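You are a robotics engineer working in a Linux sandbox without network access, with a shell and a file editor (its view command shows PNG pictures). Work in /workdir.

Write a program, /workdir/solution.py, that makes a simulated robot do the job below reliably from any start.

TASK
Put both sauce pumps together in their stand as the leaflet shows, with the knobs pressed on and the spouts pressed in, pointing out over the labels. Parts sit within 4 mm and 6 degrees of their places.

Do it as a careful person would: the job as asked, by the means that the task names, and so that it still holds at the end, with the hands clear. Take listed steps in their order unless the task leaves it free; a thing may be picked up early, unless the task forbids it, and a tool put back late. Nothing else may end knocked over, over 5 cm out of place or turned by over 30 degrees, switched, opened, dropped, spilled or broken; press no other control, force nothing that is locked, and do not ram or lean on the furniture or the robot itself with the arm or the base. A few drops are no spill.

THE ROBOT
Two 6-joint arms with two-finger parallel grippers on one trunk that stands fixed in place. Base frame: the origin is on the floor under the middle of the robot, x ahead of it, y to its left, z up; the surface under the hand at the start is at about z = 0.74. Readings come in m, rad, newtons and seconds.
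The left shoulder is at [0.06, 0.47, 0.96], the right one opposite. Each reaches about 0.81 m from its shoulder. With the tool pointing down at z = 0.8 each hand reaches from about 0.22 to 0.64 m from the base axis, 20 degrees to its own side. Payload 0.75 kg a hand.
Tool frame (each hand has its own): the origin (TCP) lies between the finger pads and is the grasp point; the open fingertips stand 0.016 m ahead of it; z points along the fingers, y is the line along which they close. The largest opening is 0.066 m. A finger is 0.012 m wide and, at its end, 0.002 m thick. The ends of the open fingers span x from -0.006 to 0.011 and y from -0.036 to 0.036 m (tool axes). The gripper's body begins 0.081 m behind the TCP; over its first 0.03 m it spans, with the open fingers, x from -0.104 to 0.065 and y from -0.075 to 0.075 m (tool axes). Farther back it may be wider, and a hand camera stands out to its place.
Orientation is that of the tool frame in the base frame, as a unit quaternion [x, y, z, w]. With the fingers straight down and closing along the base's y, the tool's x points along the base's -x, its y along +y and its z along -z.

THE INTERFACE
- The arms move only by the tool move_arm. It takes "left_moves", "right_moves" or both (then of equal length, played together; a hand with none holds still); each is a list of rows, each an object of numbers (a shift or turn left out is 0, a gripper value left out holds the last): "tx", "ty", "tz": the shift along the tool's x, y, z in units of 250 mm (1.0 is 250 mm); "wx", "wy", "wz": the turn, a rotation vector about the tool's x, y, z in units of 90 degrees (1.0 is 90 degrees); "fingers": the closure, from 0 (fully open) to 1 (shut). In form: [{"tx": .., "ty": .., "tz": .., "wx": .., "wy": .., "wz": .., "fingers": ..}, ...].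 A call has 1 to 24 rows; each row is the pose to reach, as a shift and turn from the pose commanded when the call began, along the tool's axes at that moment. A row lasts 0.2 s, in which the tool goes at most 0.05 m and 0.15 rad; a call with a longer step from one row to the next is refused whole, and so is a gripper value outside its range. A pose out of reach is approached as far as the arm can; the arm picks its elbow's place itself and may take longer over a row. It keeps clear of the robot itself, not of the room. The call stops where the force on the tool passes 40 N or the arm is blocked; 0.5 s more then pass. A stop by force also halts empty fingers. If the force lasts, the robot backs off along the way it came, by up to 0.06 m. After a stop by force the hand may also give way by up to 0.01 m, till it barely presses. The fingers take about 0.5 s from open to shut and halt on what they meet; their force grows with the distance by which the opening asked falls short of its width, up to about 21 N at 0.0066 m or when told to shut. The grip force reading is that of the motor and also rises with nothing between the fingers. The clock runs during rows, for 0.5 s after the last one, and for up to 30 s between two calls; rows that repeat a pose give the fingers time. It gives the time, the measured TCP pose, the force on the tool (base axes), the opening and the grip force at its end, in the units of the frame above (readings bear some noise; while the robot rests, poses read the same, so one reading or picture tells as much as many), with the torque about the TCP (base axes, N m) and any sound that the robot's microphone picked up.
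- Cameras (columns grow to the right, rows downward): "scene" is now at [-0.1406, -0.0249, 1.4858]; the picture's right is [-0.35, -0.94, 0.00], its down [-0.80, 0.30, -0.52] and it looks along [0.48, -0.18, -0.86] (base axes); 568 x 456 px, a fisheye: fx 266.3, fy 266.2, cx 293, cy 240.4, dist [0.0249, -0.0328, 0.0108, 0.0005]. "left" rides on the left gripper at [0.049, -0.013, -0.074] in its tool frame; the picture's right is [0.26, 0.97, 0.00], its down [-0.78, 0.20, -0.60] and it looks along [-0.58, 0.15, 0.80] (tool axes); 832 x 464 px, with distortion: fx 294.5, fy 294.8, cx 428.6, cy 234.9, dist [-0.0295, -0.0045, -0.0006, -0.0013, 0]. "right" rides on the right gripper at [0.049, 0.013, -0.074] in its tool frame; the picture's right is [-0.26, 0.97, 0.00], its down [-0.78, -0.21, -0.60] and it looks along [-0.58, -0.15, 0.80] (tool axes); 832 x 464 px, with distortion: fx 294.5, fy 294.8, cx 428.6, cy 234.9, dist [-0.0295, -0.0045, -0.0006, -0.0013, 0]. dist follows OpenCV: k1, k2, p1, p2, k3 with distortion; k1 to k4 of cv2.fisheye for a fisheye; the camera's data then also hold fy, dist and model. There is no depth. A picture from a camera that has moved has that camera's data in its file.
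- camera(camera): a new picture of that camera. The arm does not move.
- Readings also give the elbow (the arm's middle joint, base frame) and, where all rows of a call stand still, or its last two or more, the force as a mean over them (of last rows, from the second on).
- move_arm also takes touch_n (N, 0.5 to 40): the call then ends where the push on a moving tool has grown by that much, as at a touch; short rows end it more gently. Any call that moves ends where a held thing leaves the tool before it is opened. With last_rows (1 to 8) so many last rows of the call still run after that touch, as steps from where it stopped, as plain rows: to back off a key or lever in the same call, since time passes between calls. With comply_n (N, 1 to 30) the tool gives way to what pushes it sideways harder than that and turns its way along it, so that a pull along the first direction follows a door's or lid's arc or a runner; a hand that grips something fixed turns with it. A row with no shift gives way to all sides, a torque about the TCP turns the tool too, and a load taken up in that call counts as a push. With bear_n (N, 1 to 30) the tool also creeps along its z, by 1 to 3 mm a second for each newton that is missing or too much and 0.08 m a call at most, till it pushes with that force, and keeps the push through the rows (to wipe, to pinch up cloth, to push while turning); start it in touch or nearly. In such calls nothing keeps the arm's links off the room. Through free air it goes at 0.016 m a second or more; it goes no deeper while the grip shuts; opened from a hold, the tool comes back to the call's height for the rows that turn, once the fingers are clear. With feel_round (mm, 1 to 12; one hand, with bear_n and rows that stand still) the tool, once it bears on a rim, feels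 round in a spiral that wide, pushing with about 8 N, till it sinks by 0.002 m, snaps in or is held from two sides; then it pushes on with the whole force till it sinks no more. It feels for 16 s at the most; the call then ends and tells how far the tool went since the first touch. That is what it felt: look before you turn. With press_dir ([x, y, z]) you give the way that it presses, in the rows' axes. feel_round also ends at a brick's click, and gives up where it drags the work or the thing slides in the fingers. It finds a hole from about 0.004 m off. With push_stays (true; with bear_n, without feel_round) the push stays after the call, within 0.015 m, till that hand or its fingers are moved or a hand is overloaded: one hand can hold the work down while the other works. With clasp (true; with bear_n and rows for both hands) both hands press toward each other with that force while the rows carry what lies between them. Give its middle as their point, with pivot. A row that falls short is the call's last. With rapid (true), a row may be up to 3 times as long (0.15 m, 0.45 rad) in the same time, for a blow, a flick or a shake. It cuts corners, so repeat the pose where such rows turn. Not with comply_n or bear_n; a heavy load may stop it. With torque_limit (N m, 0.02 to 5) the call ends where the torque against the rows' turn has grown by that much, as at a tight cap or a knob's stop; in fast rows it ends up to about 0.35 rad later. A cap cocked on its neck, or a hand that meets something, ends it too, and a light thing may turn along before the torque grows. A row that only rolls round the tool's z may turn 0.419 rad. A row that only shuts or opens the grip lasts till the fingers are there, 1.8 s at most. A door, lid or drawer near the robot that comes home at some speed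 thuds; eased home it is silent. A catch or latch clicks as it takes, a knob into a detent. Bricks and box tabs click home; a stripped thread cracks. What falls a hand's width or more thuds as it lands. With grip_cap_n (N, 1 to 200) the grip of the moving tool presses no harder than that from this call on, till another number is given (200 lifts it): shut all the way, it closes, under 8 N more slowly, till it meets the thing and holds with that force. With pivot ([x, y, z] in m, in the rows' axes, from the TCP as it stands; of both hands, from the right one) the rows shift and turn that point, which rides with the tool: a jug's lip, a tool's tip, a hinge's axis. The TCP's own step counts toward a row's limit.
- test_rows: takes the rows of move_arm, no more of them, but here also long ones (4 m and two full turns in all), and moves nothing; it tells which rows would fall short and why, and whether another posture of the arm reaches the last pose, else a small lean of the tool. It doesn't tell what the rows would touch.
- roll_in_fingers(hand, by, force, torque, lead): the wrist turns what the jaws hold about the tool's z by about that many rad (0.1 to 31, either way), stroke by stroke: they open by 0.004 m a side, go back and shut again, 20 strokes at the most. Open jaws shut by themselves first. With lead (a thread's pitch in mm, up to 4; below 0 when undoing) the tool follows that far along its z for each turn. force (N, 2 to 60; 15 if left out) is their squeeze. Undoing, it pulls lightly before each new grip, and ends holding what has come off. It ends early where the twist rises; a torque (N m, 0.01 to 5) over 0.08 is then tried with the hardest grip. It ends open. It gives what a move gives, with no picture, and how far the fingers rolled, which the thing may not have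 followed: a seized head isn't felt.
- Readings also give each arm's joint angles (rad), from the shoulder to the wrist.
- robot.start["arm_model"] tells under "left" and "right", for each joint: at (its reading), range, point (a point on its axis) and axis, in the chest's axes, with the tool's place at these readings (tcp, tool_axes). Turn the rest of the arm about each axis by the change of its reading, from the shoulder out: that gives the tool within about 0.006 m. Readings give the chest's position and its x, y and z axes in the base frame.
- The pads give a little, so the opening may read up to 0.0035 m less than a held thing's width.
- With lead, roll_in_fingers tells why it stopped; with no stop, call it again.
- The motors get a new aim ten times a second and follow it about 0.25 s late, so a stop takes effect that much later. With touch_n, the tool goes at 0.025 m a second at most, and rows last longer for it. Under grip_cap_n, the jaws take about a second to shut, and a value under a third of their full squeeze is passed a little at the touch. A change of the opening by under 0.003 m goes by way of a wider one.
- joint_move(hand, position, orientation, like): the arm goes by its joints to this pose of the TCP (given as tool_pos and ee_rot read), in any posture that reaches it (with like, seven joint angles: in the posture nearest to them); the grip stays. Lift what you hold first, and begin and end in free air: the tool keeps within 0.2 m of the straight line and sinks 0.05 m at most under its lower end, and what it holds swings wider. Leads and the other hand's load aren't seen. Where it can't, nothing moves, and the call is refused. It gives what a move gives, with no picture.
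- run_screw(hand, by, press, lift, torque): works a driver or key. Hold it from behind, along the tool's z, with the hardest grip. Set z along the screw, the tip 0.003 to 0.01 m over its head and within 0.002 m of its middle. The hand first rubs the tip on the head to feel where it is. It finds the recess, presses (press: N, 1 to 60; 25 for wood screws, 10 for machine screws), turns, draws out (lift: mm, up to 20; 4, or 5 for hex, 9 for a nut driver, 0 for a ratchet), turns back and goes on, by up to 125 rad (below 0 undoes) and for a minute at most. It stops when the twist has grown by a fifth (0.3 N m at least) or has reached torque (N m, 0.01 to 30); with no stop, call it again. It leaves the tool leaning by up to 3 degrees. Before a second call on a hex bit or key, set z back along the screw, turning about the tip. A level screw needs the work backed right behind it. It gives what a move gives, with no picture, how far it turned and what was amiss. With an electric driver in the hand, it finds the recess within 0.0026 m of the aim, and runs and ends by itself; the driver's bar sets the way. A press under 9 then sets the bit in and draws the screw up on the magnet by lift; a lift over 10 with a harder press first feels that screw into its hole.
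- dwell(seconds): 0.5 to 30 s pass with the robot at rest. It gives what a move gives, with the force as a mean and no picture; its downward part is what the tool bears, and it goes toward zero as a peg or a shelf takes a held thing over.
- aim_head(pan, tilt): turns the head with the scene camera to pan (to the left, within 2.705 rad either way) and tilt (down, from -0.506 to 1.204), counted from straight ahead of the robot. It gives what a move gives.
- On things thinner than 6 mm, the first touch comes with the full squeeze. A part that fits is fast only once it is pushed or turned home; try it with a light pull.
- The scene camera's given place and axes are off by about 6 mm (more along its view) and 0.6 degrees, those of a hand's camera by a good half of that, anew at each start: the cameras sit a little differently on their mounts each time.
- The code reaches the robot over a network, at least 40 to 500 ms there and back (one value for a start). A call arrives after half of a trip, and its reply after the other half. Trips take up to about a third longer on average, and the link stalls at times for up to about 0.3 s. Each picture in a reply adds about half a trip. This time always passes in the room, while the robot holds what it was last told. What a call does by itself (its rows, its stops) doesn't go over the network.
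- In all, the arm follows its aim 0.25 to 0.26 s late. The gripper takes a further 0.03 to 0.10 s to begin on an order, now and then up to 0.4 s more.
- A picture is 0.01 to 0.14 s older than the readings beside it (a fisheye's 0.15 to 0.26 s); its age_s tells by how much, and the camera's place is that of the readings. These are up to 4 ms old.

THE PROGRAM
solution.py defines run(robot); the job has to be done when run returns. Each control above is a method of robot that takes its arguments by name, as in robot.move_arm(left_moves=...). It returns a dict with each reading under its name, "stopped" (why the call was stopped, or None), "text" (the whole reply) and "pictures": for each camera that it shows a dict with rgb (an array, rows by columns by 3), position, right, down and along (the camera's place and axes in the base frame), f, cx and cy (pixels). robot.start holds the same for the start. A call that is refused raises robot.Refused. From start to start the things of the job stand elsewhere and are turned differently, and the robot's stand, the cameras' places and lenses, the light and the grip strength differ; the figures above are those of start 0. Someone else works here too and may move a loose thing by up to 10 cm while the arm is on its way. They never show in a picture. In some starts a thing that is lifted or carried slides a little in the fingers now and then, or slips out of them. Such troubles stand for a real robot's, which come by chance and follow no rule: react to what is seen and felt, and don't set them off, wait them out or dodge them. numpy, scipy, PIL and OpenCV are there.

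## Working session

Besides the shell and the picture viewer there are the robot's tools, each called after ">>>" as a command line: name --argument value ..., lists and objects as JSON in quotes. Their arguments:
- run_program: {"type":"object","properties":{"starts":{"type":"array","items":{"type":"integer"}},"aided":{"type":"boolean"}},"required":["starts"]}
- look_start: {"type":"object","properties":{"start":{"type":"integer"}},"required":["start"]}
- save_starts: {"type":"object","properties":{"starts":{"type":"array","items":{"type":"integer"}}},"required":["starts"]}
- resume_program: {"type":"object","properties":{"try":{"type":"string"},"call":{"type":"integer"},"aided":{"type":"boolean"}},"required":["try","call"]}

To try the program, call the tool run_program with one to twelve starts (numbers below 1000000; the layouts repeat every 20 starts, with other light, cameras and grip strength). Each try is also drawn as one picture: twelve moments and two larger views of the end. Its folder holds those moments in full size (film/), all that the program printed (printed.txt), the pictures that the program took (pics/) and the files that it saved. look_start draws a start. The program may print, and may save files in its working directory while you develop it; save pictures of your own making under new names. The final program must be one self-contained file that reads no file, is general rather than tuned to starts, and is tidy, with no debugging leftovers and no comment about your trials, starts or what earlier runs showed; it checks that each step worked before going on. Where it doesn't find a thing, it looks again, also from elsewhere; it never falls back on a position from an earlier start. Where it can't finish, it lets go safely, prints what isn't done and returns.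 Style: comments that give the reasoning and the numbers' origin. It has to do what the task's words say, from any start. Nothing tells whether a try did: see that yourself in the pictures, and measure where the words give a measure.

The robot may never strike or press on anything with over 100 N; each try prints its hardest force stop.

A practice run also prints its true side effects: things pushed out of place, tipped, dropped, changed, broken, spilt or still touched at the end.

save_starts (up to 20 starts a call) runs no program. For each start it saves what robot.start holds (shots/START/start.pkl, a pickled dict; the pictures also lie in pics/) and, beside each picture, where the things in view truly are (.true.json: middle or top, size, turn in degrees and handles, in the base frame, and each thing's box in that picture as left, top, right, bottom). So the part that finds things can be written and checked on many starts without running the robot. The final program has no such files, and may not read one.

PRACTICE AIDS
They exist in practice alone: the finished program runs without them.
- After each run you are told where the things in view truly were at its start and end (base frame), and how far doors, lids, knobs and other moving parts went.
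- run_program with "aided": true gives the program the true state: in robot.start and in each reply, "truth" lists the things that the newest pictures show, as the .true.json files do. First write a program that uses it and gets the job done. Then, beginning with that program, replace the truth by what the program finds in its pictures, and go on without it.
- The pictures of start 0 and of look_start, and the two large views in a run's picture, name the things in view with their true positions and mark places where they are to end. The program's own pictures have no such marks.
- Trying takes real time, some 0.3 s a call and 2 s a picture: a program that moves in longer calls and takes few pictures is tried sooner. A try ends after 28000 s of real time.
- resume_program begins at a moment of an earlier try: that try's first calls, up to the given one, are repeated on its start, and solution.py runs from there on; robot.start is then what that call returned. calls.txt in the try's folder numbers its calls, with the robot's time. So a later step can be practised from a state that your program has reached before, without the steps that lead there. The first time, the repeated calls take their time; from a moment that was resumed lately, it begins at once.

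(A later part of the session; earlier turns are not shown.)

```bash
cd /workdir; cat dev/n.sh; sh dev/n.sh 031_start148 40 110 "truth\| hand  \|File\|reach" | cut -c1-150 | head -75
```

```text
#!/bin/bash
# n.sh run from to [-v pattern] : notes of a run between two call numbers, compact
awk -v a=$2 -v b=$3 '/^\[[0-9]+ t=/{n=substr($1,2)+0} (n>=a && n<=b)' /workdir/runs/$1/notes.txt | sed -E 's/ t=[0-9]+ r=[0-9]+//; s/ sd \[[^]]*\]//; s/  +/ /g; s/\[ /[/g; s/ \]/]/g; s/ of the (.)[a-z]* pump/-\1/g; s/([0-9]\.[0-9])[0-9]\b/\1/g' | grep -vE "${4:-^\$}"
[40] reach [0.8 -0.2 1.8]
[41] reach [-0.3 0.2 0.4]
[41] at grasp [-0.3 0.2 0.4 0.1 0.0 -0.2]
[42] gap 0.0552 moved [-0.3 0.2 0.3 0.2 0.0 -0.0]
[43] lifted, gap 0.0552
[46] left hand [0.9 1.2 0.9 0.0 0.0 0.1] [0.5 539.1]
[46] right hand [0.6 -0.3 0.1 0.2 0.4 0.] [0.5 364.3]
[46] grip [1.2 -0.0 -0.2 0.0 0.5 0.3] [0.2 406.3]
[46] needed stand [0.7 115.4] jar-r [0.2 406.3]
[46] seen [-0.8 -0.1 25.2] [-0.0 0.7 0.5] pad [-1.6 0.0 82.6]
[47] down 0.0 [-0.1 -0.6 -0.9] [0. 0.2 -0.4]
[49] left hand [-0.0 -0.1 -0.2 -0.0 -0. -0.0] [0.5 527.1]
[49] right hand [0.0 -0.1 -0.0 0.0 0.0 0.0] [0.5 359.1]
[49] grip [1.9 -0.0 0.1 -0.0 0.1 0.0] [0.2 394.6]
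[49] needed stand [0.6 125.9] jar-r [0.2 394.6]
[49] seen [0.9 -0.7 5.9] [0.0 0.5 0.1] pad [-3.5 0.0 82.4]
[50] reach [-0.8 -0.5 -1.1]
[51] reach [-0.1 -0.2 0.9]
[52] down 6.0 [0.0 -0.2 6.8] [-2.5 3.1 1.8]
[53] down 0.0 [0.4 -0.9 6.4] [-2.9 2.1 6.7]
[56] left hand [0.2 -0.2 -0.0 0.0 -0.0 0.0] [0.5 525.]
[56] right hand [-0.0 -0.2 -0.2 -0.0 -0. 0.0] [0.5 357.4]
[56] grip [2.8 -0.0 -0.1 0.0 -0.3 0.0] [0.2 390.9]
[56] needed stand [0.7 126.6] jar-r [0.2 390.9]
[56] seen [4.4 -0.7 -0.5] [0.1 -0.7 -0.2] pad [-6.3 0.0 82.6]
[58] down 0.0 [0.0 -0.9 0.5] [2.4 -4.3 -2.]
[60] left hand [-0.1 0.1 0.0 0.0 0.0 -0.0] [0.5 538.6]
[60] right hand [0.0 -0.0 0.1 0.1 -0.0 0.0] [0.5 360.9]
[60] grip [1.7 -0.0 -0.0 0.1 -0.0 -0.0] [0.3 396.2]
[60] needed stand [0.6 127.7] jar-r [0.3 396.2]
[60] seen [1.4 -0.8 7.5] [0.0 0.0 -0.0] pad [-8.0 0.0 82.6]
[61] reach [0.2 -0.2 1.9]
[62] down 6.5 [0.1 -0.4 7.8] [-0.3 -0.9 1.2]
[63] down 0.0 [0.7 -1.2 6.5] [-1.3 -0.5 7.5]
[66] left hand [0.2 -0.3 -0.3 0.0 -0.0 0.0] [0.5 531.4]
[66] right hand [-0. -0.2 -0.1 -0.0 -0.0 0.0] [0.5 369.5]
[66] grip [0.3 0.0 -0.0 -0.1 -0.1 -0.1] [0.2 405.9]
[66] needed stand [0.7 127.7] jar-r [0.2 405.9]
[66] seen [2.9 -2.0 -0.6] [-0.1 -0.9 -0.4] pad [-8.4 0.0 82.7]
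[68] down 0.0 [-0.2 -1.1 0.9] [0.1 0.5 -3.2]
[70] left hand [-0.3 0.1 0.3 -0.0 0.1 0.0] [0.5 544.4]
[70] right hand [-0.0 0.0 -0.0 0.0 0.0 -0.0] [0.5 370.5]
[70] grip [0.4 -0.0 -0. 0.0 -0.0 -0.0] [0.3 399.2]
[70] needed stand [0.6 136.5] jar-r [0.3 399.2]
[70] seen [-0.1 -0.9 8.2] [-0.0 0.0 -0.0] pad [-8.9 0.0 82.7]
[71] reach [-0.4 -0.1 0.3]
[72] down 5.7 [-0.3 0.2 7.5] [0. -1. 2.1]
[73] down 0.0 [1.0 -1.0 6.9] [-1.1 0.2 6.9]
[76] left hand [0.2 -0.1 -0.3 0.0 -0.0 -0.0] [0.5 529.7]
[76] right hand [0.0 -0.1 0.0 -0.0 0.0 0.0] [0.5 351.9]
[76] grip [0.1 0.0 -0.0 -0.0 -0.0 -0.0] [0.3 391.9]
[76] needed stand [0.7 125.2] jar-r [0.3 391.9]
[76] seen [2.3 -1.5 -0.2] [-0.1 -0.6 -0.2] pad [-9.0 -0.0 82.7]
[78] down 0.0 [-0.2 -0.4 -0.9] [1.2 -2.3 -2.4]
[80] left hand [-0.0 0.1 0.3 -0.0 0.0 0.0] [0.5 543.4]
[80] right hand [0.0 -0.0 -0.0 0.0 0.0 0.0] [0.5 359.6]
[80] grip [0.4 -0.0 0.0 0.1 0.2 0.0] [0.3 400.5]
[80] needed stand [0.7 131.8] jar-r [0.3 400.5]
[80] seen [-0.1 0.0 6.3] [0.3 0.2 -0.0] pad [-9.5 0.0 82.6]
[81] reach [0.2 -0.5 0.8]
[82] down 5.9 [0.5 -0.6 7.1] [-1.2 -0.2 2.6]
[83] down 0.0 [1.4 -1.2 6.6] [-2.9 -0.3 8.]
[86] left hand [0.1 -0.1 -0.2 0.0 -0.0 0.0] [0.5 546.1]
[86] right hand [0.1 -0.1 -0.0 0.0 -0.0 -0.0] [0.5 380.5]
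[86] grip [0.2 0.0 -0.2 0.0 -0.4 -0.2] [0.2 415.3]
[86] needed stand [0.6 139.4] jar-r [0.2 415.3]
[86] seen [3.4 -1.9 -0.6] [-0.1 -1.0 -0.5] pad [-9.7 -0.0 82.9]
[86] TROUBLE 0 the jar-r does not enter the stand
[86] Traceback (most recent call last):
 File "solution.py", line 2075, in assemble
 Fitting(bench, arm, yaw_of(inv(part.base.T) @ goal)).carry_out()
 ~~~~~~~~~~~~~~~~~~~~~~~~~~~~~~~~~~~~~~~~~~~~~~~~~~~~~~~~~~~~~~^^
 File "solution.py", line 1986, in carry_out
 self.enter(gate)
 ~~~~~~~~~~^^^^^^
```

```bash
cd /workdir; sh dev/n.sh 031_start143 367 440 "truth\| hand  \|File\|reach\|needed" | cut -c1-150 | head -60; echo; sh dev/n.sh 031_start149 424 440 "truth\| hand  \|File\|reach\|needed" | cut -c1-150 | head -30
```

```text
[367] left hand [0.1 0.0 -0.4 -0.3 -0.0 0.0] [0.8 406.7]
[367] needed
[367] hunt lid-r 120 trials [0.3 0.3 0.2 0.2 0.3 0.3 0.2 0.2 0.3 0.2 0.2 0.2] 0.3 [489.0 281.2 757.4] [2.5 -160.5]
[367] hunt lid-r 1 trials [0.3] 0.3 [488.9 281.2 757.6] [2.5 -160.7]
[367] hunt lid-r 1080 trials [0.7 0.6 0.7 0.7 0.4 0.3 0.6 0.7 0.3 0.3 0.4 0.3 0.3 0.2 0.2 0.7 0.2 0.2 0.1 0.3 0.3 0.3 0.6 0.3 0.1 0.3 0.3 0.1 0.4 0.2 
 0.2 0.2 0.1 0.1 0.1 0.2 0.3 0.3] 0.7 [521.2 292.8 755.9] [0.4 19.3]
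[367] hunt lid-r 1 trials [0.7] 0.7 [521.2 292.8 755.9] [0.4 19.4]
[367] ===== lid-r
[367] plan left lean 15.0 [-0.3 0.8 1.4 -0.0 0.5 0.1] [-0.9 0.9 0.8 0.0 1.0 -0.2]
[370] left hand [-0.0 -0.4 -0.7 -0.0 -0.2 0.1] [0.8 505.2]
[370] lid-r [-0.0 -0.4 -1.2 0.2 -0.6 0.2] [0.9 208.3]
[370] needed lid-r [0.9 208.3]
[372] left hand [0.2 -0.2 0.0 0.1 0.1 -0.1] [0.8 458.1]
[372] lid-r [0.2 -0.0 0.2 0. -0.0 -0.1] [0.8 254.9]
[372] needed lid-r [0.8 254.9]
[373] reach [1. -0.4 1.4]
[373] at grasp [1. -0.4 1.4 -0.1 -0.2 0.]
[374] gap 0.0228 moved [1. -0.5 1.4 -0.1 -0.2 0.]
[375] lifted, gap 0.0227
[378] left hand [-0.1 -0.9 0.8 0.2 -0.1 0.0] [0.7 832.7]
[378] right hand [-0.9 -1.0 -0.3 0.0 0.2 -0.0] [0.7 829.3]
[378] grip [0.1 0.5 0.2 0.4 0.1 0.6] [0.6 362.4]
[378] needed stand [0.7 781.3] lid-r [0.6 362.4]
[378] seen [-3.3 -1.4 26.0] [0.8 0.0 0.6] pad [2.7 -3.4 23.9]
[379] down 0.0 [-0.8 0.5 -0.6] [4.2 -7.1 -0.7]
[381] left hand [-0.0 -0.2 0.1 -0.0 0.0 -0.0] [0.7 801.8]
[381] right hand [-0.0 -0.0 0.0 -0.0 -0.0 -0.0] [0.7 824.]
[381] grip [-0.0 -0. 0.1 0.1 0.0 -0.0] [0.6 354.5]
[381] needed stand [0.7 756.2] lid-r [0.6 354.5]
[381] seen [-1.2 -0.4 6.3] [0.2 0.0 0.0] pad [2.8 -3.4 23.8]
[382] reach [0.1 0.8 -1.8]
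[383] down 4.6 [-0.2 0.8 1.5] [-1.7 2.5 0.]
[384] down 0.0 [-0.7 1.4 -3.7] [-3.1 3.5 -1.1]
[385] down 0.0 [1.6 -1.9 7.5] [0.6 -0.9 8.8]
[387] left hand [-0.2 -0.2 -0.6 0.0 -0.0 0.1] [0.7 889.1]
[387] right hand [-0.1 0.0 0.1 0.0 -0.1 -0.0] [0.7 743.3]
[387] grip [-0. 0.1 -0.0 -0.1 -0.2 0.5] [0.7 360.9]
[387] needed stand [0.6 811.0] lid-r [0.7 360.9]
[387] seen [-1.3 -1.7 -15.4] [-0.6 -0.7 0.6] pad [2.8 -3.5 23.8]
[389] down 0.0 [0.2 0.0 -0.8] [-3.4 5.7 -2.7]
[391] left hand [0.3 0.0 0.6 0.0 -0.0 -0.0] [0.7 853.8]
[391] right hand [0.0 -0.1 -0.1 0.0 -0.0 -0.0] [0.7 824.3]
[391] grip [0.0 -0.0 0.1 0.0 -0.3 0.5] [0.7 352.1]
[391] needed stand [0.7 801.2] lid-r [0.7 352.1]
[391] seen [4.9 -1.6 6.9] [0.2 -0.3 0.2] pad [2.8 -3.5 23.6]
[392] reach [0.4 0.3 -1.2]
[393] down 4.9 [0.3 0.5 3.5] [6. -7.6 -0.5]
[394] down 0.0 [-0.3 0.6 0.5] [1.9 -3.2 0.6]
[395] down 7.8 [-0.2 0.3 7.7] [0.3 -0.3 0.6]
[396] down 0.0 [1.2 -1.7 7.0] [-1.5 2.1 9.5]
[398] left hand [-0.4 0.0 -0.4 0.0 -0.0 -0.0] [0.7 898.3]
[398] right hand [-0.2 0.0 0.0 0.0 0.0 0.0] [0.6 746.6]
[398] grip [-0.0 0.1 0.1 -0.3 -0.2 0.2] [0.7 364.9]
[398] needed stand [0.6 817.9] lid-r [0.7 364.9]
[398] seen [-0.3 3.0 -15.7] [-1.1 -0.6 0.6] pad [2.8 -3.6 23.5]
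[400] down 0.0 [0.4 0.8 -0.3] [-3.7 5.6 -1.6]
[402] left hand [0.2 0.3 0.3 -0.0 -0.0 0.0] [0.7 825.7]
[402] right hand [0.1 0.0 -0.0 0.0 -0.0 -0.] [0.7 825.2]
[402] grip [0.0 -0.0 -0.0 0.0 -0.0 -0.0] [0.7 358.8]
[402] needed stand [0.6 771.5] lid-r [0.7 358.8]

[425] right hand [-1.6 -0.5 -1.5 0.0 0.0 0.0] [0.9 644.0]
[425] lid-y [0.0 -0.4 0. -0. -0. -0.1] [0.9 236.6]
[425] needed lid-y [0.9 236.6]
[427] right hand [-0.0 0.2 -0.4 -0. -0.0 -0.0] [0.8 629.9]
[427] lid-y [-0.1 0.2 -0. -0. -0. -0.1] [0.8 277.8]
[427] needed lid-y [0.8 277.8]
[428] reach [0.1 -0.2 2.3]
[429] reach [1.5 -0.2 0.7]
[429] at grasp [1.5 -0.2 0.7 -0. -0.6 -0.1]
[430] gap 0.0226 moved [1.3 -0.2 0.7 -0.1 -0.5 -0.2]
[431] lifted, gap 0.0226
[432] !!! stopped in row 9 (right hand): the held thing left the tool; the commanded pose is now the measured one
[432] TROUBLE 0 the lid-y is not where it was
[432] Traceback (most recent call last):
 File "solution.py", line 847, in follow
 self.aim(aims + aims[-1:])
 ~~~~~~~~^^^^^^^^^^^^^^^^^^
 File "solution.py", line 873, in aim
 self.check_load()
 ~~~~~~~~~~~~~~~^^
 File "solution.py", line 885, in check_load
 raise Missing(part)
<run_path>.Missing: the lid-y is not where it was

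[432] truth red jar [0 49 55] t0 z8-103; barrel [0 49 56] t0 z12-100; red piston [0 48 110] t0 z70-151; lid [0 49 108] t0 z96-121; yellow jar [-1 -51 
[432] all 
[433] anchored left True
[435] anchored right True
[439] right hand [-0.3 -2.1 -1.1 0.2 0.1 0.3] [0.8 364.2]
[439] needed
```

```bash
cd /workdir && ls dev && wc -l solution.py && cmp solution.py /tmp/solution_final_v4.py && echo same && ls -d runs/* 2>/dev/null | tail -3; ls | head -30
```

```text
a_head.py
b_mesh.py
base.py
build.py
c_parts.py
crop.py
d_vis.py
dbg.py
dump.py
e1.py
e2.py
e3.py
e_arm.py
f_bench.py
fingerfit.py
g_plan.py
geo.py
h_work.py
hook.py
looks.py
mont.py
n.sh
replay.py
state2.pkl
state3.pkl
t1.py
t2.py
2108 solution.py
same
runs/031_start150
runs/031_start153
runs/031_start158
dev
m1.png
m2.png
m3.png
pics
runs
shots
solution.py
start0
```

```bash
cd /workdir && grep -n "^class \|^def \|    def " dev/h_work.py
```

```text
5:def travel(bench, arm, goal):
16:def parking(arm):
20:def make_room(bench, arm):
29:def withdraw(bench, arm):
38:def watch(bench, arms, point, slope=28 * DEG, distance=0.3, other_poses=None):
54:def watch_both(bench, point, slope=28 * DEG):
60:def well(bench, part):
65:def find_stand(bench):
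83:def floor_under(bench, points):
90:def in_barrel(bench, part):
102:def hunt_at_seat(bench, part):
114:def find_at_seat(bench, part):
124:def views_of(bench, point):
141:def find_near(bench, views, part, centre, reach, least):
159:def find_part(bench, part):
181:def find_in_fingers(bench, part):
190:def recover(bench):
209:def persist(bench, step, *arguments):
237:def work_place(bench):
243:def near_enough(T, goal, distance, angle):
248:def at_home(bench):
253:def drag(bench, arm, goal):
269:def find_slid_stand(bench):
275:def pull_stand(bench):
308:def push_stand(bench):
362:def grasp(bench, part, plan):
380:def take(bench, part, plan):
399:def let_go(arm, parent):
407:def set_down(bench, arm, above, floor):
416:def put_aside(bench, arm):
422:def turn_over(bench, part):
441:class Fitting:
444:    def __init__(self, bench, arm, spin):
447:    def offset(self, gate):
450:    def tool_at(self, gate, height):
455:    def look(self, gate):
462:    def press(self):
471:    def enter(self, gate):
499:    def carry_out(self):
517:def misplaced(part):
527:def swivel(bench, part):
529:    def stages():
547:def look_over(bench, parts):
563:def inspect(bench, part):
575:def assemble(bench, part):
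606:def get_bearings(bench):
617:def check_pumps(bench):
630:def stand_down(bench):
642:def attempt(bench, step):
651:def report(bench):
659:def run(robot):
```

```bash
cd /workdir && sed -n 1,235p dev/h_work.py
```

```text
# ---------------------------------------------------------------------------
# Getting about, and finding things again.
# ---------------------------------------------------------------------------

def travel(bench, arm, goal):
    """Go to a pose by a clear way."""
    way = Room(bench, arm).route(goal, 15 * MM) or Room(bench, arm).route(goal, 8 * MM)
    if way is None:
        make_room(bench, arm)
        way = Room(bench, arm).route(goal, 8 * MM) or Room(bench, arm).route(goal, 4 * MM)
    if way is None:
        raise NoWay(f"the {arm.side} hand finds no clear way")
    arm.move(*way)


def parking(arm):
    return pose(arm.shoulder + [0.3, -0.15 * arm.outward, 0.04], tool_axes(0, 0))


def make_room(bench, arm):
    """Park the other hand, if it is empty and can get away."""
    other = arm.partner
    note('making room')  # dev
    way = Room(bench, other).route(parking(other), 5 * MM)
    if way is not None and other.held is None:
        other.move(*way)


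def withdraw(bench, arm):
    """Stop pushing, and draw the hand back, or its load straight up, till they are clear of everything."""
    arm.relax()
    retreat = arm.back_off if arm.held is None else arm.lift
    for _ in range(5):
        if Room(bench, arm, other_poses=[]).clearance(arm.tool.T, arm.gap, arm.held) < 10 * MM:
            retreat(0.03)


def watch(bench, arms, point, slope=28 * DEG, distance=0.3, other_poses=None):
    """Send the best placed of these hands where its camera sees a point; return that arm."""
    _, goal, arm = min((plan_watch(bench, arm, point, slope, distance, other_poses) + (arm,) for arm in arms),
                       key=lambda plan: plan[0])
    if goal is None:
        make_room(bench, arm)
        goal = plan_watch(bench, arm, point, slope, distance)[1]
    if goal is None:
        raise NoWay("no hand finds a place to watch from")
    if span(arm.tool.T, goal) > 0.015:
        travel(bench, arm, goal)
    if arm.opening < OPEN:
        arm.fingers(OPEN)
    return arm


def watch_both(bench, point, slope=28 * DEG):
    """Both hands see a point from the side; the nearer one backs off first."""
    arms = sorted(bench.idle(), key=lambda arm: norm(arm.tool.at - point))
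    return [watch(bench, [arm], point, slope) for arm in arms]


def well(bench, part):
    """The middle of the mouth of the jar that a part goes into."""
    return apply(bench.stand.T, bench.parts["jar", part.side].seat[:3, 3]) + UP * 0.1


def find_stand(bench):
    """Find the stand after it has moved: from the head, else with a hand from above."""
    stand = bench.stand
    for arm in bench.idle():
        travel(bench, arm, parking(arm))
    for arm in [None] + bench.idle():
        if arm is not None:
            watch(bench, [arm], stand.at, 55 * DEG, 0.36)
        if bench.find_stand(bench.scene_view() if arm is None else arm.view()):
            # The head's picture is coarse, and a hand's shows only a part of the table well.
            arm = watch(bench, bench.idle(), stand.at + UP * 0.05, 55 * DEG)
            trials = [stand.T @ pose(yaw=yaw) for yaw in np.arange(-6, 7, 3) * DEG]
            shifts = grid((0.03, 0.003), (0.03, 0.003), (0, 1))
            if bench.hunt([arm.view()], stand, trials, shifts, spread(3, 0.01, 0.01, 3)):
                return True
    return False


def floor_under(bench, points):
    """The points of the table, or of a tray's floor 4 mm above it, under some points."""
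    inside = [(np.abs(apply(inv(tray.T), points) - tray.mesh.middle)[..., :2] < [0.162, 0.132]).all(-1)
              for tray in bench.trays.values()]
    return points * [1, 1, 0] + np.multiply.outer(TABLE + 4 * MM * np.any(inside, axis=0), UP)


def in_barrel(bench, part):
    """Look down the barrel for the ball or the spring; each hides the bright ring that it rests on."""
    mouth = part.gates[0].at()
    bench.look([watch(bench, bench.idle(), mouth, 90 * DEG, 0.18)], mouth, [bench.stand])
    view, radius = bench.views[0], {"ball": 6.3, "spring": 10.5}[part.kind]
    rings = np.array(lathe([(14.7, 88), (12.5, 60), (radius, part.seat[2, 3] / MM)])) * MM
    rim, wall, ring = np.median(sample(view.image, view.project(apply(part.base.T, rings))).mean(2), axis=1)
    note('  ring', round((ring - wall) / (rim - wall), 2))  # dev
    # From the dark wall (0) to the rim (1), a bare ring measures 0.45 to 0.9, a hidden one under 0.25.
    return ring < wall + 0.38 * (rim - wall)


def hunt_at_seat(bench, part):
    """Find a part at its seat in the last pictures: turned, or unless it has snapped in, stuck on its way."""
    swivels = part.facts.turns == 1
    if part.snapped:
        rises, angles, shifts = [0], grid((0, 1), (0, 1), (180 * swivels, 6)), NO_SHIFT
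    else:
        rises, angles = np.arange(0, part.gates[0].rise() + 0.01, 0.02), grid((7, 7), (7, 7), (24 * swivels, 8))
        shifts = grid((0.006, 0.002), (0.006, 0.002), (0.01, 0.002))
    trials = [part.base.T @ nudged(part.seat, np.r_[UP * rise, way * DEG]) for rise in rises for way in angles]
    return bench.hunt(bench.views, part, trials, shifts, spread(2, 2, 2 if part.snapped else 4, 6))


def find_at_seat(bench, part):
    """Look afresh for a part at its seat."""
    part.parent, part.local = part.base, part.seat
    if part.facts.drop:
        return in_barrel(bench, part)
    arms = [watch(bench, [arm], well(bench, part), 40 * DEG) for arm in bench.idle()]
    bench.look(arms, well(bench, part), [bench.stand])
    return hunt_at_seat(bench, part)


def views_of(bench, point):
    """Pictures of a point from each of three slopes that a hand can get to.

    The stand and the known parts are left out of them, as their edges would pass for a lost part's."""
    views = []
    for slope in np.array([75, 52, 32]) * DEG:
        with contextlib.suppress(NoWay):
            arm = watch(bench, bench.idle(), point + UP * 0.015, slope, 0.28)
            bench.look([arm], point)
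            arm.leave_behind(bench.views[0])
            views += bench.views
    dump_views(bench, views, point)  # dev
    for view in views:
        view.blank([t for t in bench.fixtures() if t not in bench.trays.values()])
    return views


def find_near(bench, views, part, centre, reach, least):
    """Try a part in each way that it can rest, in tiles of 80 mm: within one, it shows much the same edges."""
    tiles = floor_under(bench, centre + grid((reach, 0.08), (reach, 0.08), (0, 1)))
    # It may also stand on a nest, a rim or a lid, which are about 10 mm high.
    ways = [(0.01, np.eye(3))] + [(0, axes) for axes in (np.eye(3), *part.facts.lies)]
    trials = [T for tile in tiles for height, axes in ways
              for T in resting(part, tile + UP * height, [axes], 15 if part.facts.points_somewhere(axes) else 360)]
    doubt = spread(3, 3, 6, 6)
    if not bench.hunt(views, part, trials, grid((0.04, 0.004), (0.04, 0.004), (0, 1)), doubt, least=0.2):
        return False
    if part.upright():
        return bench.hunt(views, part, [part.T], NO_SHIFT, doubt, least=least)
    # A part that lies may lean on something.
    middle = pose(apply(part.T, part.mesh.middle))
    trials = [nudged(middle, np.r_[0, 0, 0, tip]) @ inv(middle) @ part.T for tip in grid(*[(12 * DEG, 12 * DEG)] * 3)]
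    return bench.hunt(views, part, trials, grid(*[(6 * MM, 1.5 * MM)] * 3), doubt, least=least)


def find_part(bench, part):
    """Find a part that has slipped or been moved: near where it was, then all over the table."""
    last = floor_under(bench, apply(part.T, part.mesh.middle))
    middle = (bench.trays["left"].at + bench.trays["right"].at) / 2
    if norm((last - well(bench, part))[:2]) < 0.06 and find_at_seat(bench, part):
        return True
    part.rest_on(None)
    part.done = part.snapped = False
    halves = apply(part.tray.T, [[0.07, 0, 0], [-0.07, 0, 0]])
    for centre in (last, *halves, middle - [0.15, 0, 0], middle, 2 * middle - part.tray.at):
        views = views_of(bench, centre)
        # A fair match close by may be only a corner of the part, so it takes a good one to look no farther.
        for reach, least in ((0, 0.6), (0.08, 0.4)):
            if views and find_near(bench, views, part, centre, reach, least):
                # Pictures from one side tell depth poorly, but the part cannot lie under the floor.
                corners = apply(part.T, part.mesh.corners)
                part.T = shifted(part.T, UP * max(0, (floor_under(bench, corners) - corners)[:, 2].max()))
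                part.doubt = spread(2, 1, 2, 3)
                return True
    return False


def find_in_fingers(bench, part):
    """Find a held part that has slid along the pads or swung about the line between them."""
    grip = part.parent
    bench.look(list(bench.arms.values()), grip.at)
    trials = [grip.T @ pose(axes=turn([0, swing, 0])) @ part.local for swing in np.arange(-120, 121, 5) * DEG]
    shifts = grid((0.016, 0.001), (0, 1), (0.02, 0.001)) @ grip.T[:3, :3].T
    return bench.hunt(bench.views, part, trials, shifts, spread(1.5, 1.5, 3, 3))


def recover(bench):
    """After a mishap: get the hands clear and find what has gone missing."""
    for arm in bench.arms.values():
        withdraw(bench, arm)
    if bench.stand.lost:
        if not find_stand(bench):
            raise Trouble("the stand is not to be found")
        bench.stand.lost = False
        if not any(part.parent is bench.stand for part in bench.parts.values()):
            pull_stand(bench)
    for part in bench.parts.values():
        arm = bench.holder(part)
        if arm and not find_in_fingers(bench, part) and part.lost:
            put_aside(bench, arm)
        if part.lost and not bench.holder(part) and not find_part(bench, part):
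            raise Trouble(f"the {part.name} is not to be found")
        part.lost = False


def persist(bench, step, *arguments):
    """Do a step; after a mishap, take stock and do it again from where things then are.

    Finding a thing again is progress, so it does not count toward the five failures that are allowed."""
    failures = 0
    for again in range(14):
        try:
            if again:
                recover(bench)
            return step(bench, *arguments)
        except Missing as missing:
            note('TROUBLE', again, missing)  # dev
            note(traceback.format_exc(-3)); truth_now(bench)  # dev
            missing.thing.lost = True
        except (Trouble, bench.robot.Refused):
            note('TROUBLE', again, sys.exc_info()[1])  # dev
            note(traceback.format_exc(-3)); truth_now(bench)  # dev
            failures += 1
            if failures == 5:
                raise
    raise Trouble("things keep going missing")


# ---------------------------------------------------------------------------
# The stand. Where it is set out, the arms reach it only at full stretch, so it
# is drawn near for the work and pushed back afterward.
# ---------------------------------------------------------------------------
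```

```bash
cd /workdir && sed -n 355,690p dev/h_work.py
```

```text
# The parts.
# ---------------------------------------------------------------------------

# A held part mostly slides along the pads and swings about the line between them.
SLIDING = np.array([2 * MM, 0.8 * MM, 2 * MM, 1 * DEG, 3 * DEG, 1 * DEG])


def grasp(bench, part, plan):
    """Come down on a part, looking at it twice on the way, and close the fingers on it."""
    arm, hold, width, _ = plan
    travel(bench, arm, arm.within_reach(backed(part.T @ hold, 0.06)))
    bench.look([arm], part.at, [part], {part: part.doubt})
    arm.opening, arm.width = min(OPEN, width + APPROACH), width
    arm.move(arm.within_reach(backed(part.T @ hold, 0.02)))
    bench.look([arm], part.at, [part], {part: part.doubt})
    arm.reach(part.T @ hold, aside=2 * MM, height=1.5 * MM)
    note('at grasp', tw(twist_between(part.T @ hold, arm.tool.T)))  # dev
    arm.fingers(0)
    note('gap', arm.gap, 'moved', tw(twist_between(part.T @ hold, arm.tool.T)))  # dev
    # The pads give, so the opening reads about 1 mm less than the part is wide.
    if abs(arm.gap - width + 1 * MM) > 3 * MM:
        arm.fingers(max(arm.gap, width) + PARTING)
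        raise Missing(part)


def take(bench, part, plan):
    """Pick a part up, and lift it clear of what is round it."""
    arm = plan.arm
    grasp(bench, part, plan)
    # A part that lay may swing down as it is lifted; one that is stuck in its seat has to leave it.
    lay = not part.upright()
    rise = 0.09 if lay else 0.035
    if part.parent is part.base:
        rise = max(rise, part.gates[0].rise() + 0.02)
    part.rest_on(Thing("grip", None, pose(PAD), arm.tool))
    # The fingers have centred the part between them.
    part.local = shifted(part.local, [0, -apply(part.local @ plan.hold, PAD)[1], 0])
    arm.held = part
    arm.lift(rise)
    note('lifted, gap', arm.gap)  # dev
    if lay:
        bench.look([arm], part.at, [part], {part.parent: SLIDING})


def let_go(arm, parent):
    """Open the fingers a little and draw them off the part."""
    part, arm.held = arm.held, None
    part.rest_on(parent)
    arm.fingers(arm.width + PARTING)
    arm.back_off(0.04)


def set_down(bench, arm, above, floor):
    """Take the tool to a pose above the table, then down to the height `floor` or till its load rests."""
    travel(bench, arm, above)
    bench.look([arm], floor_under(bench, arm.tool.at))
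    arm.lower(shifted(above, UP * (floor - above[2, 3])), 8 * MM)
    arm.relax()
    let_go(arm, None)


def put_aside(bench, arm):
    """Put the held part on the free strip of table, however it hangs in the fingers."""
    spot = min(spare_spots(bench), key=lambda spot: norm(spot - arm.shoulder))
    set_down(bench, arm, pose(spot + UP * 0.12, tool_axes(0, 0)), TABLE + 0.018)


def turn_over(bench, part):
    """Put a part down where, and so that, a hand can take it better."""
    plan = plan_turning(bench, part)
    if plan is not None:
        arm = plan.arm
        note('turn over', arm.side, plan.goal[:3, 3], np.degrees([tilt_of(plan.goal), yaw_of(plan.goal), np.pi - tilt_of(part.T @ plan.hold), np.pi - tilt_of(plan.goal @ plan.hold)]), apply(plan.hold, PAD) * 1000)  # dev
        if arm.held is None:
            take(bench, part, plan)
        travel(bench, arm, shifted(plan.goal, UP * 0.03) @ inv(part.T) @ arm.tool.T)
        bench.look([arm], part.at, [part], {part.parent: SLIDING})
        T = plan.goal @ inv(part.T) @ arm.tool.T
        # Aimed 1.5 mm too deep, the part is set down lightly.
        set_down(bench, arm, shifted(T, UP * 0.02), T[2, 3] - HOVER - 1.5 * MM)
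    elif bench.holder(part):
        put_aside(bench, bench.holder(part))
    else:
        raise Trouble(f"no hand can take the {part.name}")


class Fitting:
    """A held part on its way to its seat, with the other hand's camera watching."""

    def __init__(self, bench, arm, spin):
        self.bench, self.arm, self.part, self.spin = bench, arm, arm.held, spin

    def offset(self, gate):
        return self.part.at - gate.at()

    def tool_at(self, gate, height):
        """The tool's pose with the part square to its seat and at a height over the gate."""
        axes = self.part.base.T[:3, :3] @ turn(UP * self.spin)
        return pose(gate.at() + axes[:, 2] * height, axes) @ inv(self.part.T) @ self.arm.tool.T

    def look(self, gate):
        bench, part = self.bench, self.part
        bench.look([self.arm, self.arm.partner], gate.at(), [bench.stand, part], {part.parent: SLIDING}, (16, 7, 3))
        if not part.facts.turns:
            self.spin = yaw_of(inv(part.base.T) @ part.T)
        note('  seen', self.offset(gate) * 1000, tw(twist_between(part.base.T @ pose(yaw=self.spin), part.T))[3:], 'pad', apply(inv(part.T) @ self.arm.tool.T, PAD) * 1000)  # dev

    def press(self):
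        """Push harder and harder till the part snaps home, as it does at 5 to 18 N."""
        arm = self.arm
        for force in range(7, 27, 3):
            if arm.snapped:
                break
            arm.aim([arm.q + arm.lead_for(-UP * force)] * 3)
            note('  press', force, self.offset(self.part.gates[-1]) * 1000, arm.force())  # dev

    def enter(self, gate):
        """Take the part through a gate, and from the last one on to its seat.

        Where it lands on the rim, it is drawn back and lined up again."""
        arm, facts, last = self.arm, self.part.facts, gate is self.part.gates[-1]
        # Aimed 2 mm too deep, a part is set down with about 2 N.
        depth = gate.rise() - (facts.drop or -2 * MM) if last else gate.depth + 4 * MM
        for _ in range(4):
            if self.offset(gate)[2] < 4 * MM:
                arm.lift(7 * MM - self.offset(gate)[2])
            arm.lower(self.tool_at(gate, 7 * MM), 0.018)
            self.look(gate)
            arm.reach(self.tool_at(gate, 4 * MM), aside=1 * MM, height=2 * MM)
            arm.lower(self.tool_at(gate, -min(depth, 7 * MM)), 7 * MM)
            if depth > 7 * MM and self.offset(gate)[2] < -2 * MM and not arm.snapped:
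                arm.lower(self.tool_at(gate, -depth), 0.012)
            if facts.snaps and self.offset(gate)[2] < -1.5 * MM:
                self.press()
            if last and not facts.drop:
                arm.relax()
            if arm.snapped:
                return
            self.look(gate)
            # The ball has 4.5 mm of room in the barrel; the rest cannot be so deep unless they are in.
            if self.offset(gate)[2] < -gate.depth and norm(self.offset(gate)[:2]) < (4 if gate.depth < 0 else 6) * MM:
                return
        raise Trouble(f"the {self.part.name} does not enter the {gate.thing.name}")

    def carry_out(self):
        bench, arm, part, first = self.bench, self.arm, self.part, self.part.gates[0]
        travel(bench, arm, self.tool_at(first, 0.025))
        self.look(first)
        arm.snapped = False
        try:
            for gate in part.gates:
                self.enter(gate)
        except Trouble:
            # Once it has snapped in, lifting the part would pull the pump apart.
            if not arm.snapped or arm.held is None:
                raise
        note('  above seat', (part.at - apply(part.base.T, part.seat[:3, 3])) * 1000)  # dev
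        part.snapped = arm.snapped
        part.T = part.base.T @ part.seat @ pose(yaw=self.spin * (part.facts.turns == 1))
        let_go(arm, part.base)


def misplaced(part):
    """Whether a part is off its seat by more than the task's 4 mm and 6 degrees, less a margin."""
    if part.parent is not part.base:
        return True
    off = twist_between(part.seat, part.local)
    askew = part.facts.turns > 0 and abs(off[5]) > 4 * DEG
    # A snap shows better than a picture that a part is home.
    return askew or not part.snapped and (norm(off[:3]) > 3 * MM or norm(off[3:5]) > 5 * DEG)


def swivel(bench, part):
    """Turn a part straight that has snapped in askew."""
    def stages():
        yaw = twist_between(part.local, part.seat)[5]
        return [part.T @ pose(yaw=angle) for angle in np.linspace(0, yaw, int(abs(yaw) / (6 * DEG)) + 2)[1:]]

    plan = best_of(moves(bench, part, part.facts.grips[:1], [(0, part.base.T @ part.seat)], 0.02, stages()))[1]
    if plan is None:
        raise Trouble(f"no hand can turn the {part.name}")
    arm = plan.arm
    grasp(bench, part, plan)
    note('swivel', arm.side, tw(twist_between(part.seat, part.local)))  # dev
    try:
        arm.move(*[stage @ inv(part.T) @ arm.tool.T for stage in stages()])
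    finally:
        part.local = part.seat
        arm.fingers(plan.width + PARTING)
    arm.back_off(0.04)


def look_over(bench, parts):
    """Measure from both sides where some parts of one pump are."""
    middle, slope = well(bench, parts[0]), 28 * DEG
    spout = next((part for part in parts if part.kind == "spout"), None)
    if spout is not None:  # its turn shows best from higher up, with the nozzle between the fingers
        middle, slope = apply(spout.base.T @ spout.seat, spout.mesh.middle), 45 * DEG
    doubts = {part: spread(1.5, 2, 2, 2 if part.facts.turns else 0.01) for part in parts}
    found = bench.look(watch_both(bench, middle, slope), middle, [bench.stand], doubts | {bench.stand: LEVEL})
    for part in parts:
        part.doubt = doubts[part]
        # A part that is fitted rightly shows 0.6 to 0.9 of its edges; one that is not, up to half.
        if support(found, part)[0] < 0.55 and not hunt_at_seat(bench, part):
            raise Missing(part)
        note('  placed', part.name, tw(twist_between(part.seat, part.local)), np.array(support(found, part)))  # dev


def inspect(bench, part):
    """See that a part sits in its place: from the side, or down the barrel if it is hidden in it."""
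    # The lid only rests on its jar, so work on the spout may dislodge it.
    parts = [part.base, part] if part.kind == "spout" else [part]
    if not part.facts.drop:
        look_over(bench, parts)
    elif not in_barrel(bench, part):
        raise Missing(part)
    if any(map(misplaced, parts)):
        raise Trouble(f"the {part.name} does not sit right")


def assemble(bench, part):
    """Bring a part from where it is to its place."""
    note('=====', part.name)  # dev
    if part.kind == "spout" and misplaced(part.base):
        assemble(bench, part.base)
    part.done = False
    if part.snapped and misplaced(part):
        swivel(bench, part)
    elif misplaced(part):
        plan = best_of(fitting_moves(bench, part))[1]
        if plan is None:
            turn_over(bench, part)
            raise Missing(part)
        arm, hold, _, goal = plan
        note('plan', arm.side, 'lean', np.degrees(np.arccos(-hold[2, 2])).round(), arm.inverse(part.T @ hold), arm.inverse(goal @ hold))  # dev
        rises = np.linspace(0, part.gates[0].rise() + 0.05 - part.facts.drop, 4)
        watch(bench, [arm.partner], well(bench, part),
              other_poses=[arm.tool.T] + [shifted(goal @ hold, UP * rise) for rise in rises])
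        if arm.held is None:
            take(bench, part, plan)
        Fitting(bench, arm, yaw_of(inv(part.base.T) @ goal)).carry_out()
    inspect(bench, part)
    truth_now(bench)  # dev
    part.done = True
    save(bench)  # dev


# ---------------------------------------------------------------------------
# The job.
# ---------------------------------------------------------------------------

def get_bearings(bench):
    """Survey the bench; if something does not show, look from elsewhere."""
    for aside in (0, 0.04, -0.04):
        try:
            return bench.survey(aside)
        except (Trouble, bench.robot.Refused) as trouble:
            note('TROUBLE survey', trouble)  # dev
            last = trouble
    raise last


def check_pumps(bench):
    """Look at both pumps once more, with every part that shows free to be out of its place."""
    for side in COLOURS:
        parts = [bench.parts[kind, side] for kind in ("jar", "lid", "spout", "knob")]
        if all(part.parent is part.base for part in parts):
            look_over(bench, parts)
        for part in parts:
            part.done = not misplaced(part)
            # Only the parts on top can still be put right.
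            if part.facts.snaps and part.base.done and not part.done:
                assemble(bench, part)


def stand_down(bench):
    """Put down what a hand still holds, and take both hands away."""
    for arm in bench.arms.values():
        try:
            withdraw(bench, arm)
            if arm.held is not None:
                put_aside(bench, arm)
            travel(bench, arm, parking(arm))
        except (Trouble, bench.robot.Refused) as trouble:
            print(f"The {arm.side} hand is not parked: {trouble}.")


def attempt(bench, step):
    """Try a step that the job can go on without."""
    try:
        persist(bench, step)
    except Trouble as trouble:
        print(f"Going on, though {trouble}.")
        recover(bench)


def report(bench):
    """Print what is done and what is not."""
    undone = [part.name for part in bench.parts.values() if not part.done]
    print("Not in place: " + ", ".join(undone) + "." if undone else "Both pumps are together.")
    if bench.home is not None and not at_home(bench):
        print("The stand is not back where it stood.")


def run(robot):
    bench = Bench(robot)
    try:
        if not restore(bench): get_bearings(bench); attempt(bench, pull_stand)  # dev
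        save(bench)  # dev
        #final get_bearings(bench)
        #final attempt(bench, pull_stand)
        for part in bench.parts.values():
            if part.done: continue  # dev
            persist(bench, assemble, part)
        attempt(bench, push_stand)
        persist(bench, check_pumps)
    except (Trouble, robot.Refused) as trouble:
        print(f"Stopped: {trouble}.")
    stand_down(bench)
    report(bench)
```

```bash
cd /workdir && grep -n "def look" -A62 dev/f_bench.py | head -130; grep -n "def support" -A14 dev/*.py | head -40
```

```text
153:    def look(self, arms, near, needed=(), loose=(), reaches=(12, 5, 3)):
154-        """Take pictures with these hands; fit them and the `loose` things to what is near a place.
155-
156-        Returns the matches. Nothing is learnt from pictures that do not show the `needed` things."""
157-        self.views, loose = [arm.view() for arm in arms], dict(loose)
158-        targets = [t for t in self.fixtures() if norm(apply(t.T, t.mesh.middle) - near) < 0.1 + t.mesh.radius]
159-        # The stand may get nudged against the trays, so only the one in question is the measure.
160-        anchor, trays = needed[0].root if needed else None, []
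161-        if anchor in (self.stand, *self.trays.values()) and anchor not in loose:
162-            targets = [t for t in targets if t.root is anchor or t in needed]
163-            if anchor is self.stand:  # a held part may hide most of it; the trays then steady the fit
164-                trays = list(self.trays.values())
165-        seated = [part for part in self.parts.values() if part.done and part in targets]
166-        # Near the place of its last picture, a hand is four times as well known as far from it.
167-        free = {arm.tool: spread(3, 3, 0.8, 0.8) * min(1, 0.25 + span(arm.sightings[-1][1], arm.tool.T) / 0.2)
168-                for arm in arms}
169-        free |= {t: t.facts.slack for t in seated} | {tray: spread(1.5, 0.7, 0.15, 0.3) for tray in trays} | loose
170-        before = {thing: thing.local for thing in free}
171-        found = fit(self.views, targets + trays, self.things(), free, reaches, {t: t.seat for t in seated})
172-        for t in free:  # dev
173-            if t not in seated + trays or t in needed: note('   ', t.name.ljust(26), tw(twist_between(before[t] if t.parent is None else t.parent.T @ before[t], t.T)), 'sd', tw(DOUBT[t]), np.array(support([e for e in found if (e.view.camera.rides_on(t) if t.name.endswith('hand') else e.thing is t or e.thing.parent is t and t.mesh is None)])))  # dev
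174-        note('    needed', *[f'{t.name} {np.array(support(found, *[u for u in targets if u.rides_on(t)]))}' for t in needed])  # dev
175-        show('look', self.views, found)  # dev
176-        dump_look(self, self.views, f'look{CALLS[0]:04d}.pkl', before)  # dev
177-        for tray in trays:
178-            tray.local = before[tray]
179-        for thing in needed:
180-            share, weight = support(found, thing, *[t for t in targets if t.rides_on(thing)])
181-            # By chance, up to a tenth of a part's edges match, and up to 0.3 of the stand's straight
182-            # grey ones. A thing that is all but hidden has the benefit of the doubt.
183-            if (share * weight + 1) / (weight + 2) < (0.36 if thing is self.stand else 0.22):
184-                for moved, local in before.items():
185-                    moved.local = local
186-                raise Missing(thing)
187-        for arm in arms:
188-            arm.learn()
189-        return found
190-
191-    def survey(self, aside):
192-        """Find trays and stand from the head, then closely with the hands, which also places these.
193-
194-        `aside` (m) shifts all points of view."""
195-        for arm in self.arms.values():
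196-            arm.jump(pose(arm.shoulder + [0.28, 0, 0.04], tool_axes(0, 0)))
197-        # From the head, the middle of the table lies 0.85 rad below level.
198-        self.robot.aim_head(pan=5 * aside, tilt=0.85)
199-        scene = self.scene_view()
200-        self.find_trays(scene)
201-        trays = list(self.trays.values())
202-        fit([scene], trays + list(self.parts.values()), [t for t in self.things() if t is not self.stand],
203-            {tray: spread(10, 0.01, 0.01, 5) for tray in trays}, (6, 3))
204-        if not self.find_stand(scene):
205-            raise Trouble("the stand is not in view")
206-
207-        views, sightings = [], {side: [] for side in self.arms}
208-        for side, arm in self.arms.items():
209-            tray = self.trays[side]
210-            own = [tray] + [part for part in self.parts.values() if part.tray is tray]
211-            arm.move(pose((*(tray.at[:2] - [0.12, aside]), 0.98), tool_axes(0, 0)))
212-            view = arm.view()
213-            self.calibrate(arm, view)
214-            found = self.orient(arm, view, own)
215-            for over_stand in (False, True):
dev/d_vis.py:223:    def support(self):
dev/d_vis.py-224-        """Weight of the points that lie on an edge of the picture, and of all points."""
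dev/d_vis.py-225-        gaps = self.offsets - self.moved()[:, None]
dev/d_vis.py-226-        found = (np.minimum(self.scores / 0.35, 1) * np.exp(-0.5 * (gaps / 0.9) ** 4)).max(1)
dev/d_vis.py-227-        return np.array([found @ self.weight, self.weight.sum()])
dev/d_vis.py-228-
dev/d_vis.py-229-
dev/d_vis.py-230-def find_edges(views, targets, things, reach, **options):
dev/d_vis.py-231-    found = [Edges(view, thing, things + view.hand, **options) for view in views for thing in targets]
dev/d_vis.py-232-    found = [edges for edges in found if len(edges.points)]
dev/d_vis.py-233-    for edges in found:
dev/d_vis.py-234-        edges.match(reach)
dev/d_vis.py-235-    return found
dev/d_vis.py-236-
dev/d_vis.py-237-
--
dev/d_vis.py:269:def support(found, *things):
dev/d_vis.py-270-    """Share of the things' expected edges that the pictures show, and their weight."""
dev/d_vis.py-271-    seen, total = sum((e.support() for e in found if not things or e.thing in things), np.zeros(2))
dev/d_vis.py-272-    return seen / max(total, 1e-9), total
dev/d_vis.py-273-
dev/d_vis.py-274-
dev/d_vis.py-275-def search(view, targets, things, mover, poses, width=3.0):
dev/d_vis.py-276-    """Scores of many poses of `mover` (a thing or the camera), which must differ little in turn.
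dev/d_vis.py-277-
dev/d_vis.py-278-    Edges between colours score by the change of tint across them, others by their contrast."""
dev/d_vis.py-279-    found = [Edges(view, thing, things, spacing=4.0, most=100) for thing in targets]
dev/d_vis.py-280-    points = np.concatenate([apply(e.thing.T, e.points) for e in found])
dev/d_vis.py-281-    if len(points) < 8:
dev/d_vis.py-282-        return np.zeros(len(poses))
dev/d_vis.py-283-    normal, change, weight = map(np.concatenate, zip(*[(e.normal, e.change, e.weight) for e in found]))
```

```bash
cd /workdir && cat dev/n.sh; ls runs/031_start148 | head; grep -n "seen" -B2 runs/031_start150/*.txt | head -20 | cut -c1-260
```

```text
#!/bin/bash
# n.sh run from to [-v pattern] : notes of a run between two call numbers, compact
awk -v a=$2 -v b=$3 '/^\[[0-9]+ t=/{n=substr($1,2)+0} (n>=a && n<=b)' /workdir/runs/$1/notes.txt | sed -E 's/ t=[0-9]+ r=[0-9]+//; s/ sd \[[^]]*\]//; s/  +/ /g; s/\[ /[/g; s/ \]/]/g; s/ of the (.)[a-z]* pump/-\1/g; s/([0-9]\.[0-9])[0-9]\b/\1/g' | grep -vE "${4:-^\$}"
calls.txt
film
film.png
log.pkl
look0016.pkl
look0018.pkl
look0034.pkl
look0037.pkl
look0039.pkl
look0046.pkl
runs/031_start150/notes.txt-41-[44 t=81 r=111]     grip                       [-0.12  0.04  0.48  0.05  0.1   0.04] sd [0.06 0.05 0.08 0.14 0.07 0.1 ] [  0.74 433.45]
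runs/031_start150/notes.txt-42-[44 t=81 r=111]     needed stand [  0.67 118.35] jar of the red pump [  0.74 433.45]
runs/031_start150/notes.txt:43:[44 t=81 r=111]   seen [-2.94 -1.22 26.69] [-0.25 -0.08 -0.35] pad [ 0.63 -0.03 83.08]
--
runs/031_start150/notes.txt-47-[47 t=83 r=117]     grip                       [-0.03  0.    0.   -0.   -0.04 -0.01] sd [0.05 0.05 0.08 0.14 0.07 0.1 ] [  0.74 430.7 ]
runs/031_start150/notes.txt-48-[47 t=83 r=117]     needed stand [  0.63 121.15] jar of the red pump [  0.74 430.7 ]
runs/031_start150/notes.txt:49:[47 t=83 r=117]   seen [-0.75  0.09  6.37] [0.09 0.13 0.  ] pad [ 0.66 -0.04 83.07]
--
runs/031_start150/notes.txt-58-[56 t=94 r=135]     grip                       [ 0.03  0.01  0.   -0.14  0.18 -0.  ] sd [0.06 0.05 0.08 0.16 0.07 0.1 ] [  0.68 361.7 ]
runs/031_start150/notes.txt-59-[56 t=94 r=135]     needed stand [  0.65 148.05] jar of the red pump [  0.68 361.7 ]
runs/031_start150/notes.txt:60:[56 t=94 r=135]   seen [  0.97  -0.77 -41.71] [ 0.07  0.15 -0.12] pad [ 0.63 -0.05 83.07]
--
runs/031_start150/notes.txt-85-[74 t=125 r=181]     grip                       [ 0.4   0.02  0.18 -0.13  0.46 -0.17] sd [0.06 0.05 0.1  0.11 0.06 0.1 ] [  0.77 538.35]
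runs/031_start150/notes.txt-86-[74 t=125 r=181]     needed stand [  0.84 394.4 ] jar of the yellow pump [  0.77 538.35]
runs/031_start150/notes.txt:87:[74 t=125 r=181]   seen [-2.71  1.23 26.77] [-0.03  0.36  0.06] pad [-1.43 -0.03 82.21]
--
runs/031_start150/notes.txt-91-[77 t=127 r=187]     grip                       [0.01 0.01 0.01 0.06 0.03 0.01] sd [0.06 0.05 0.1  0.11 0.06 0.1 ] [  0.76 478.65]
runs/031_start150/notes.txt-92-[77 t=127 r=187]     needed stand [  0.84 353.7 ] jar of the yellow pump [  0.76 478.65]
runs/031_start150/notes.txt:93:[77 t=127 r=187]   seen [-0.81  0.26  6.87] [-0.14  0.05  0.02] pad [-1.44 -0.04 82.2 ]
--
```

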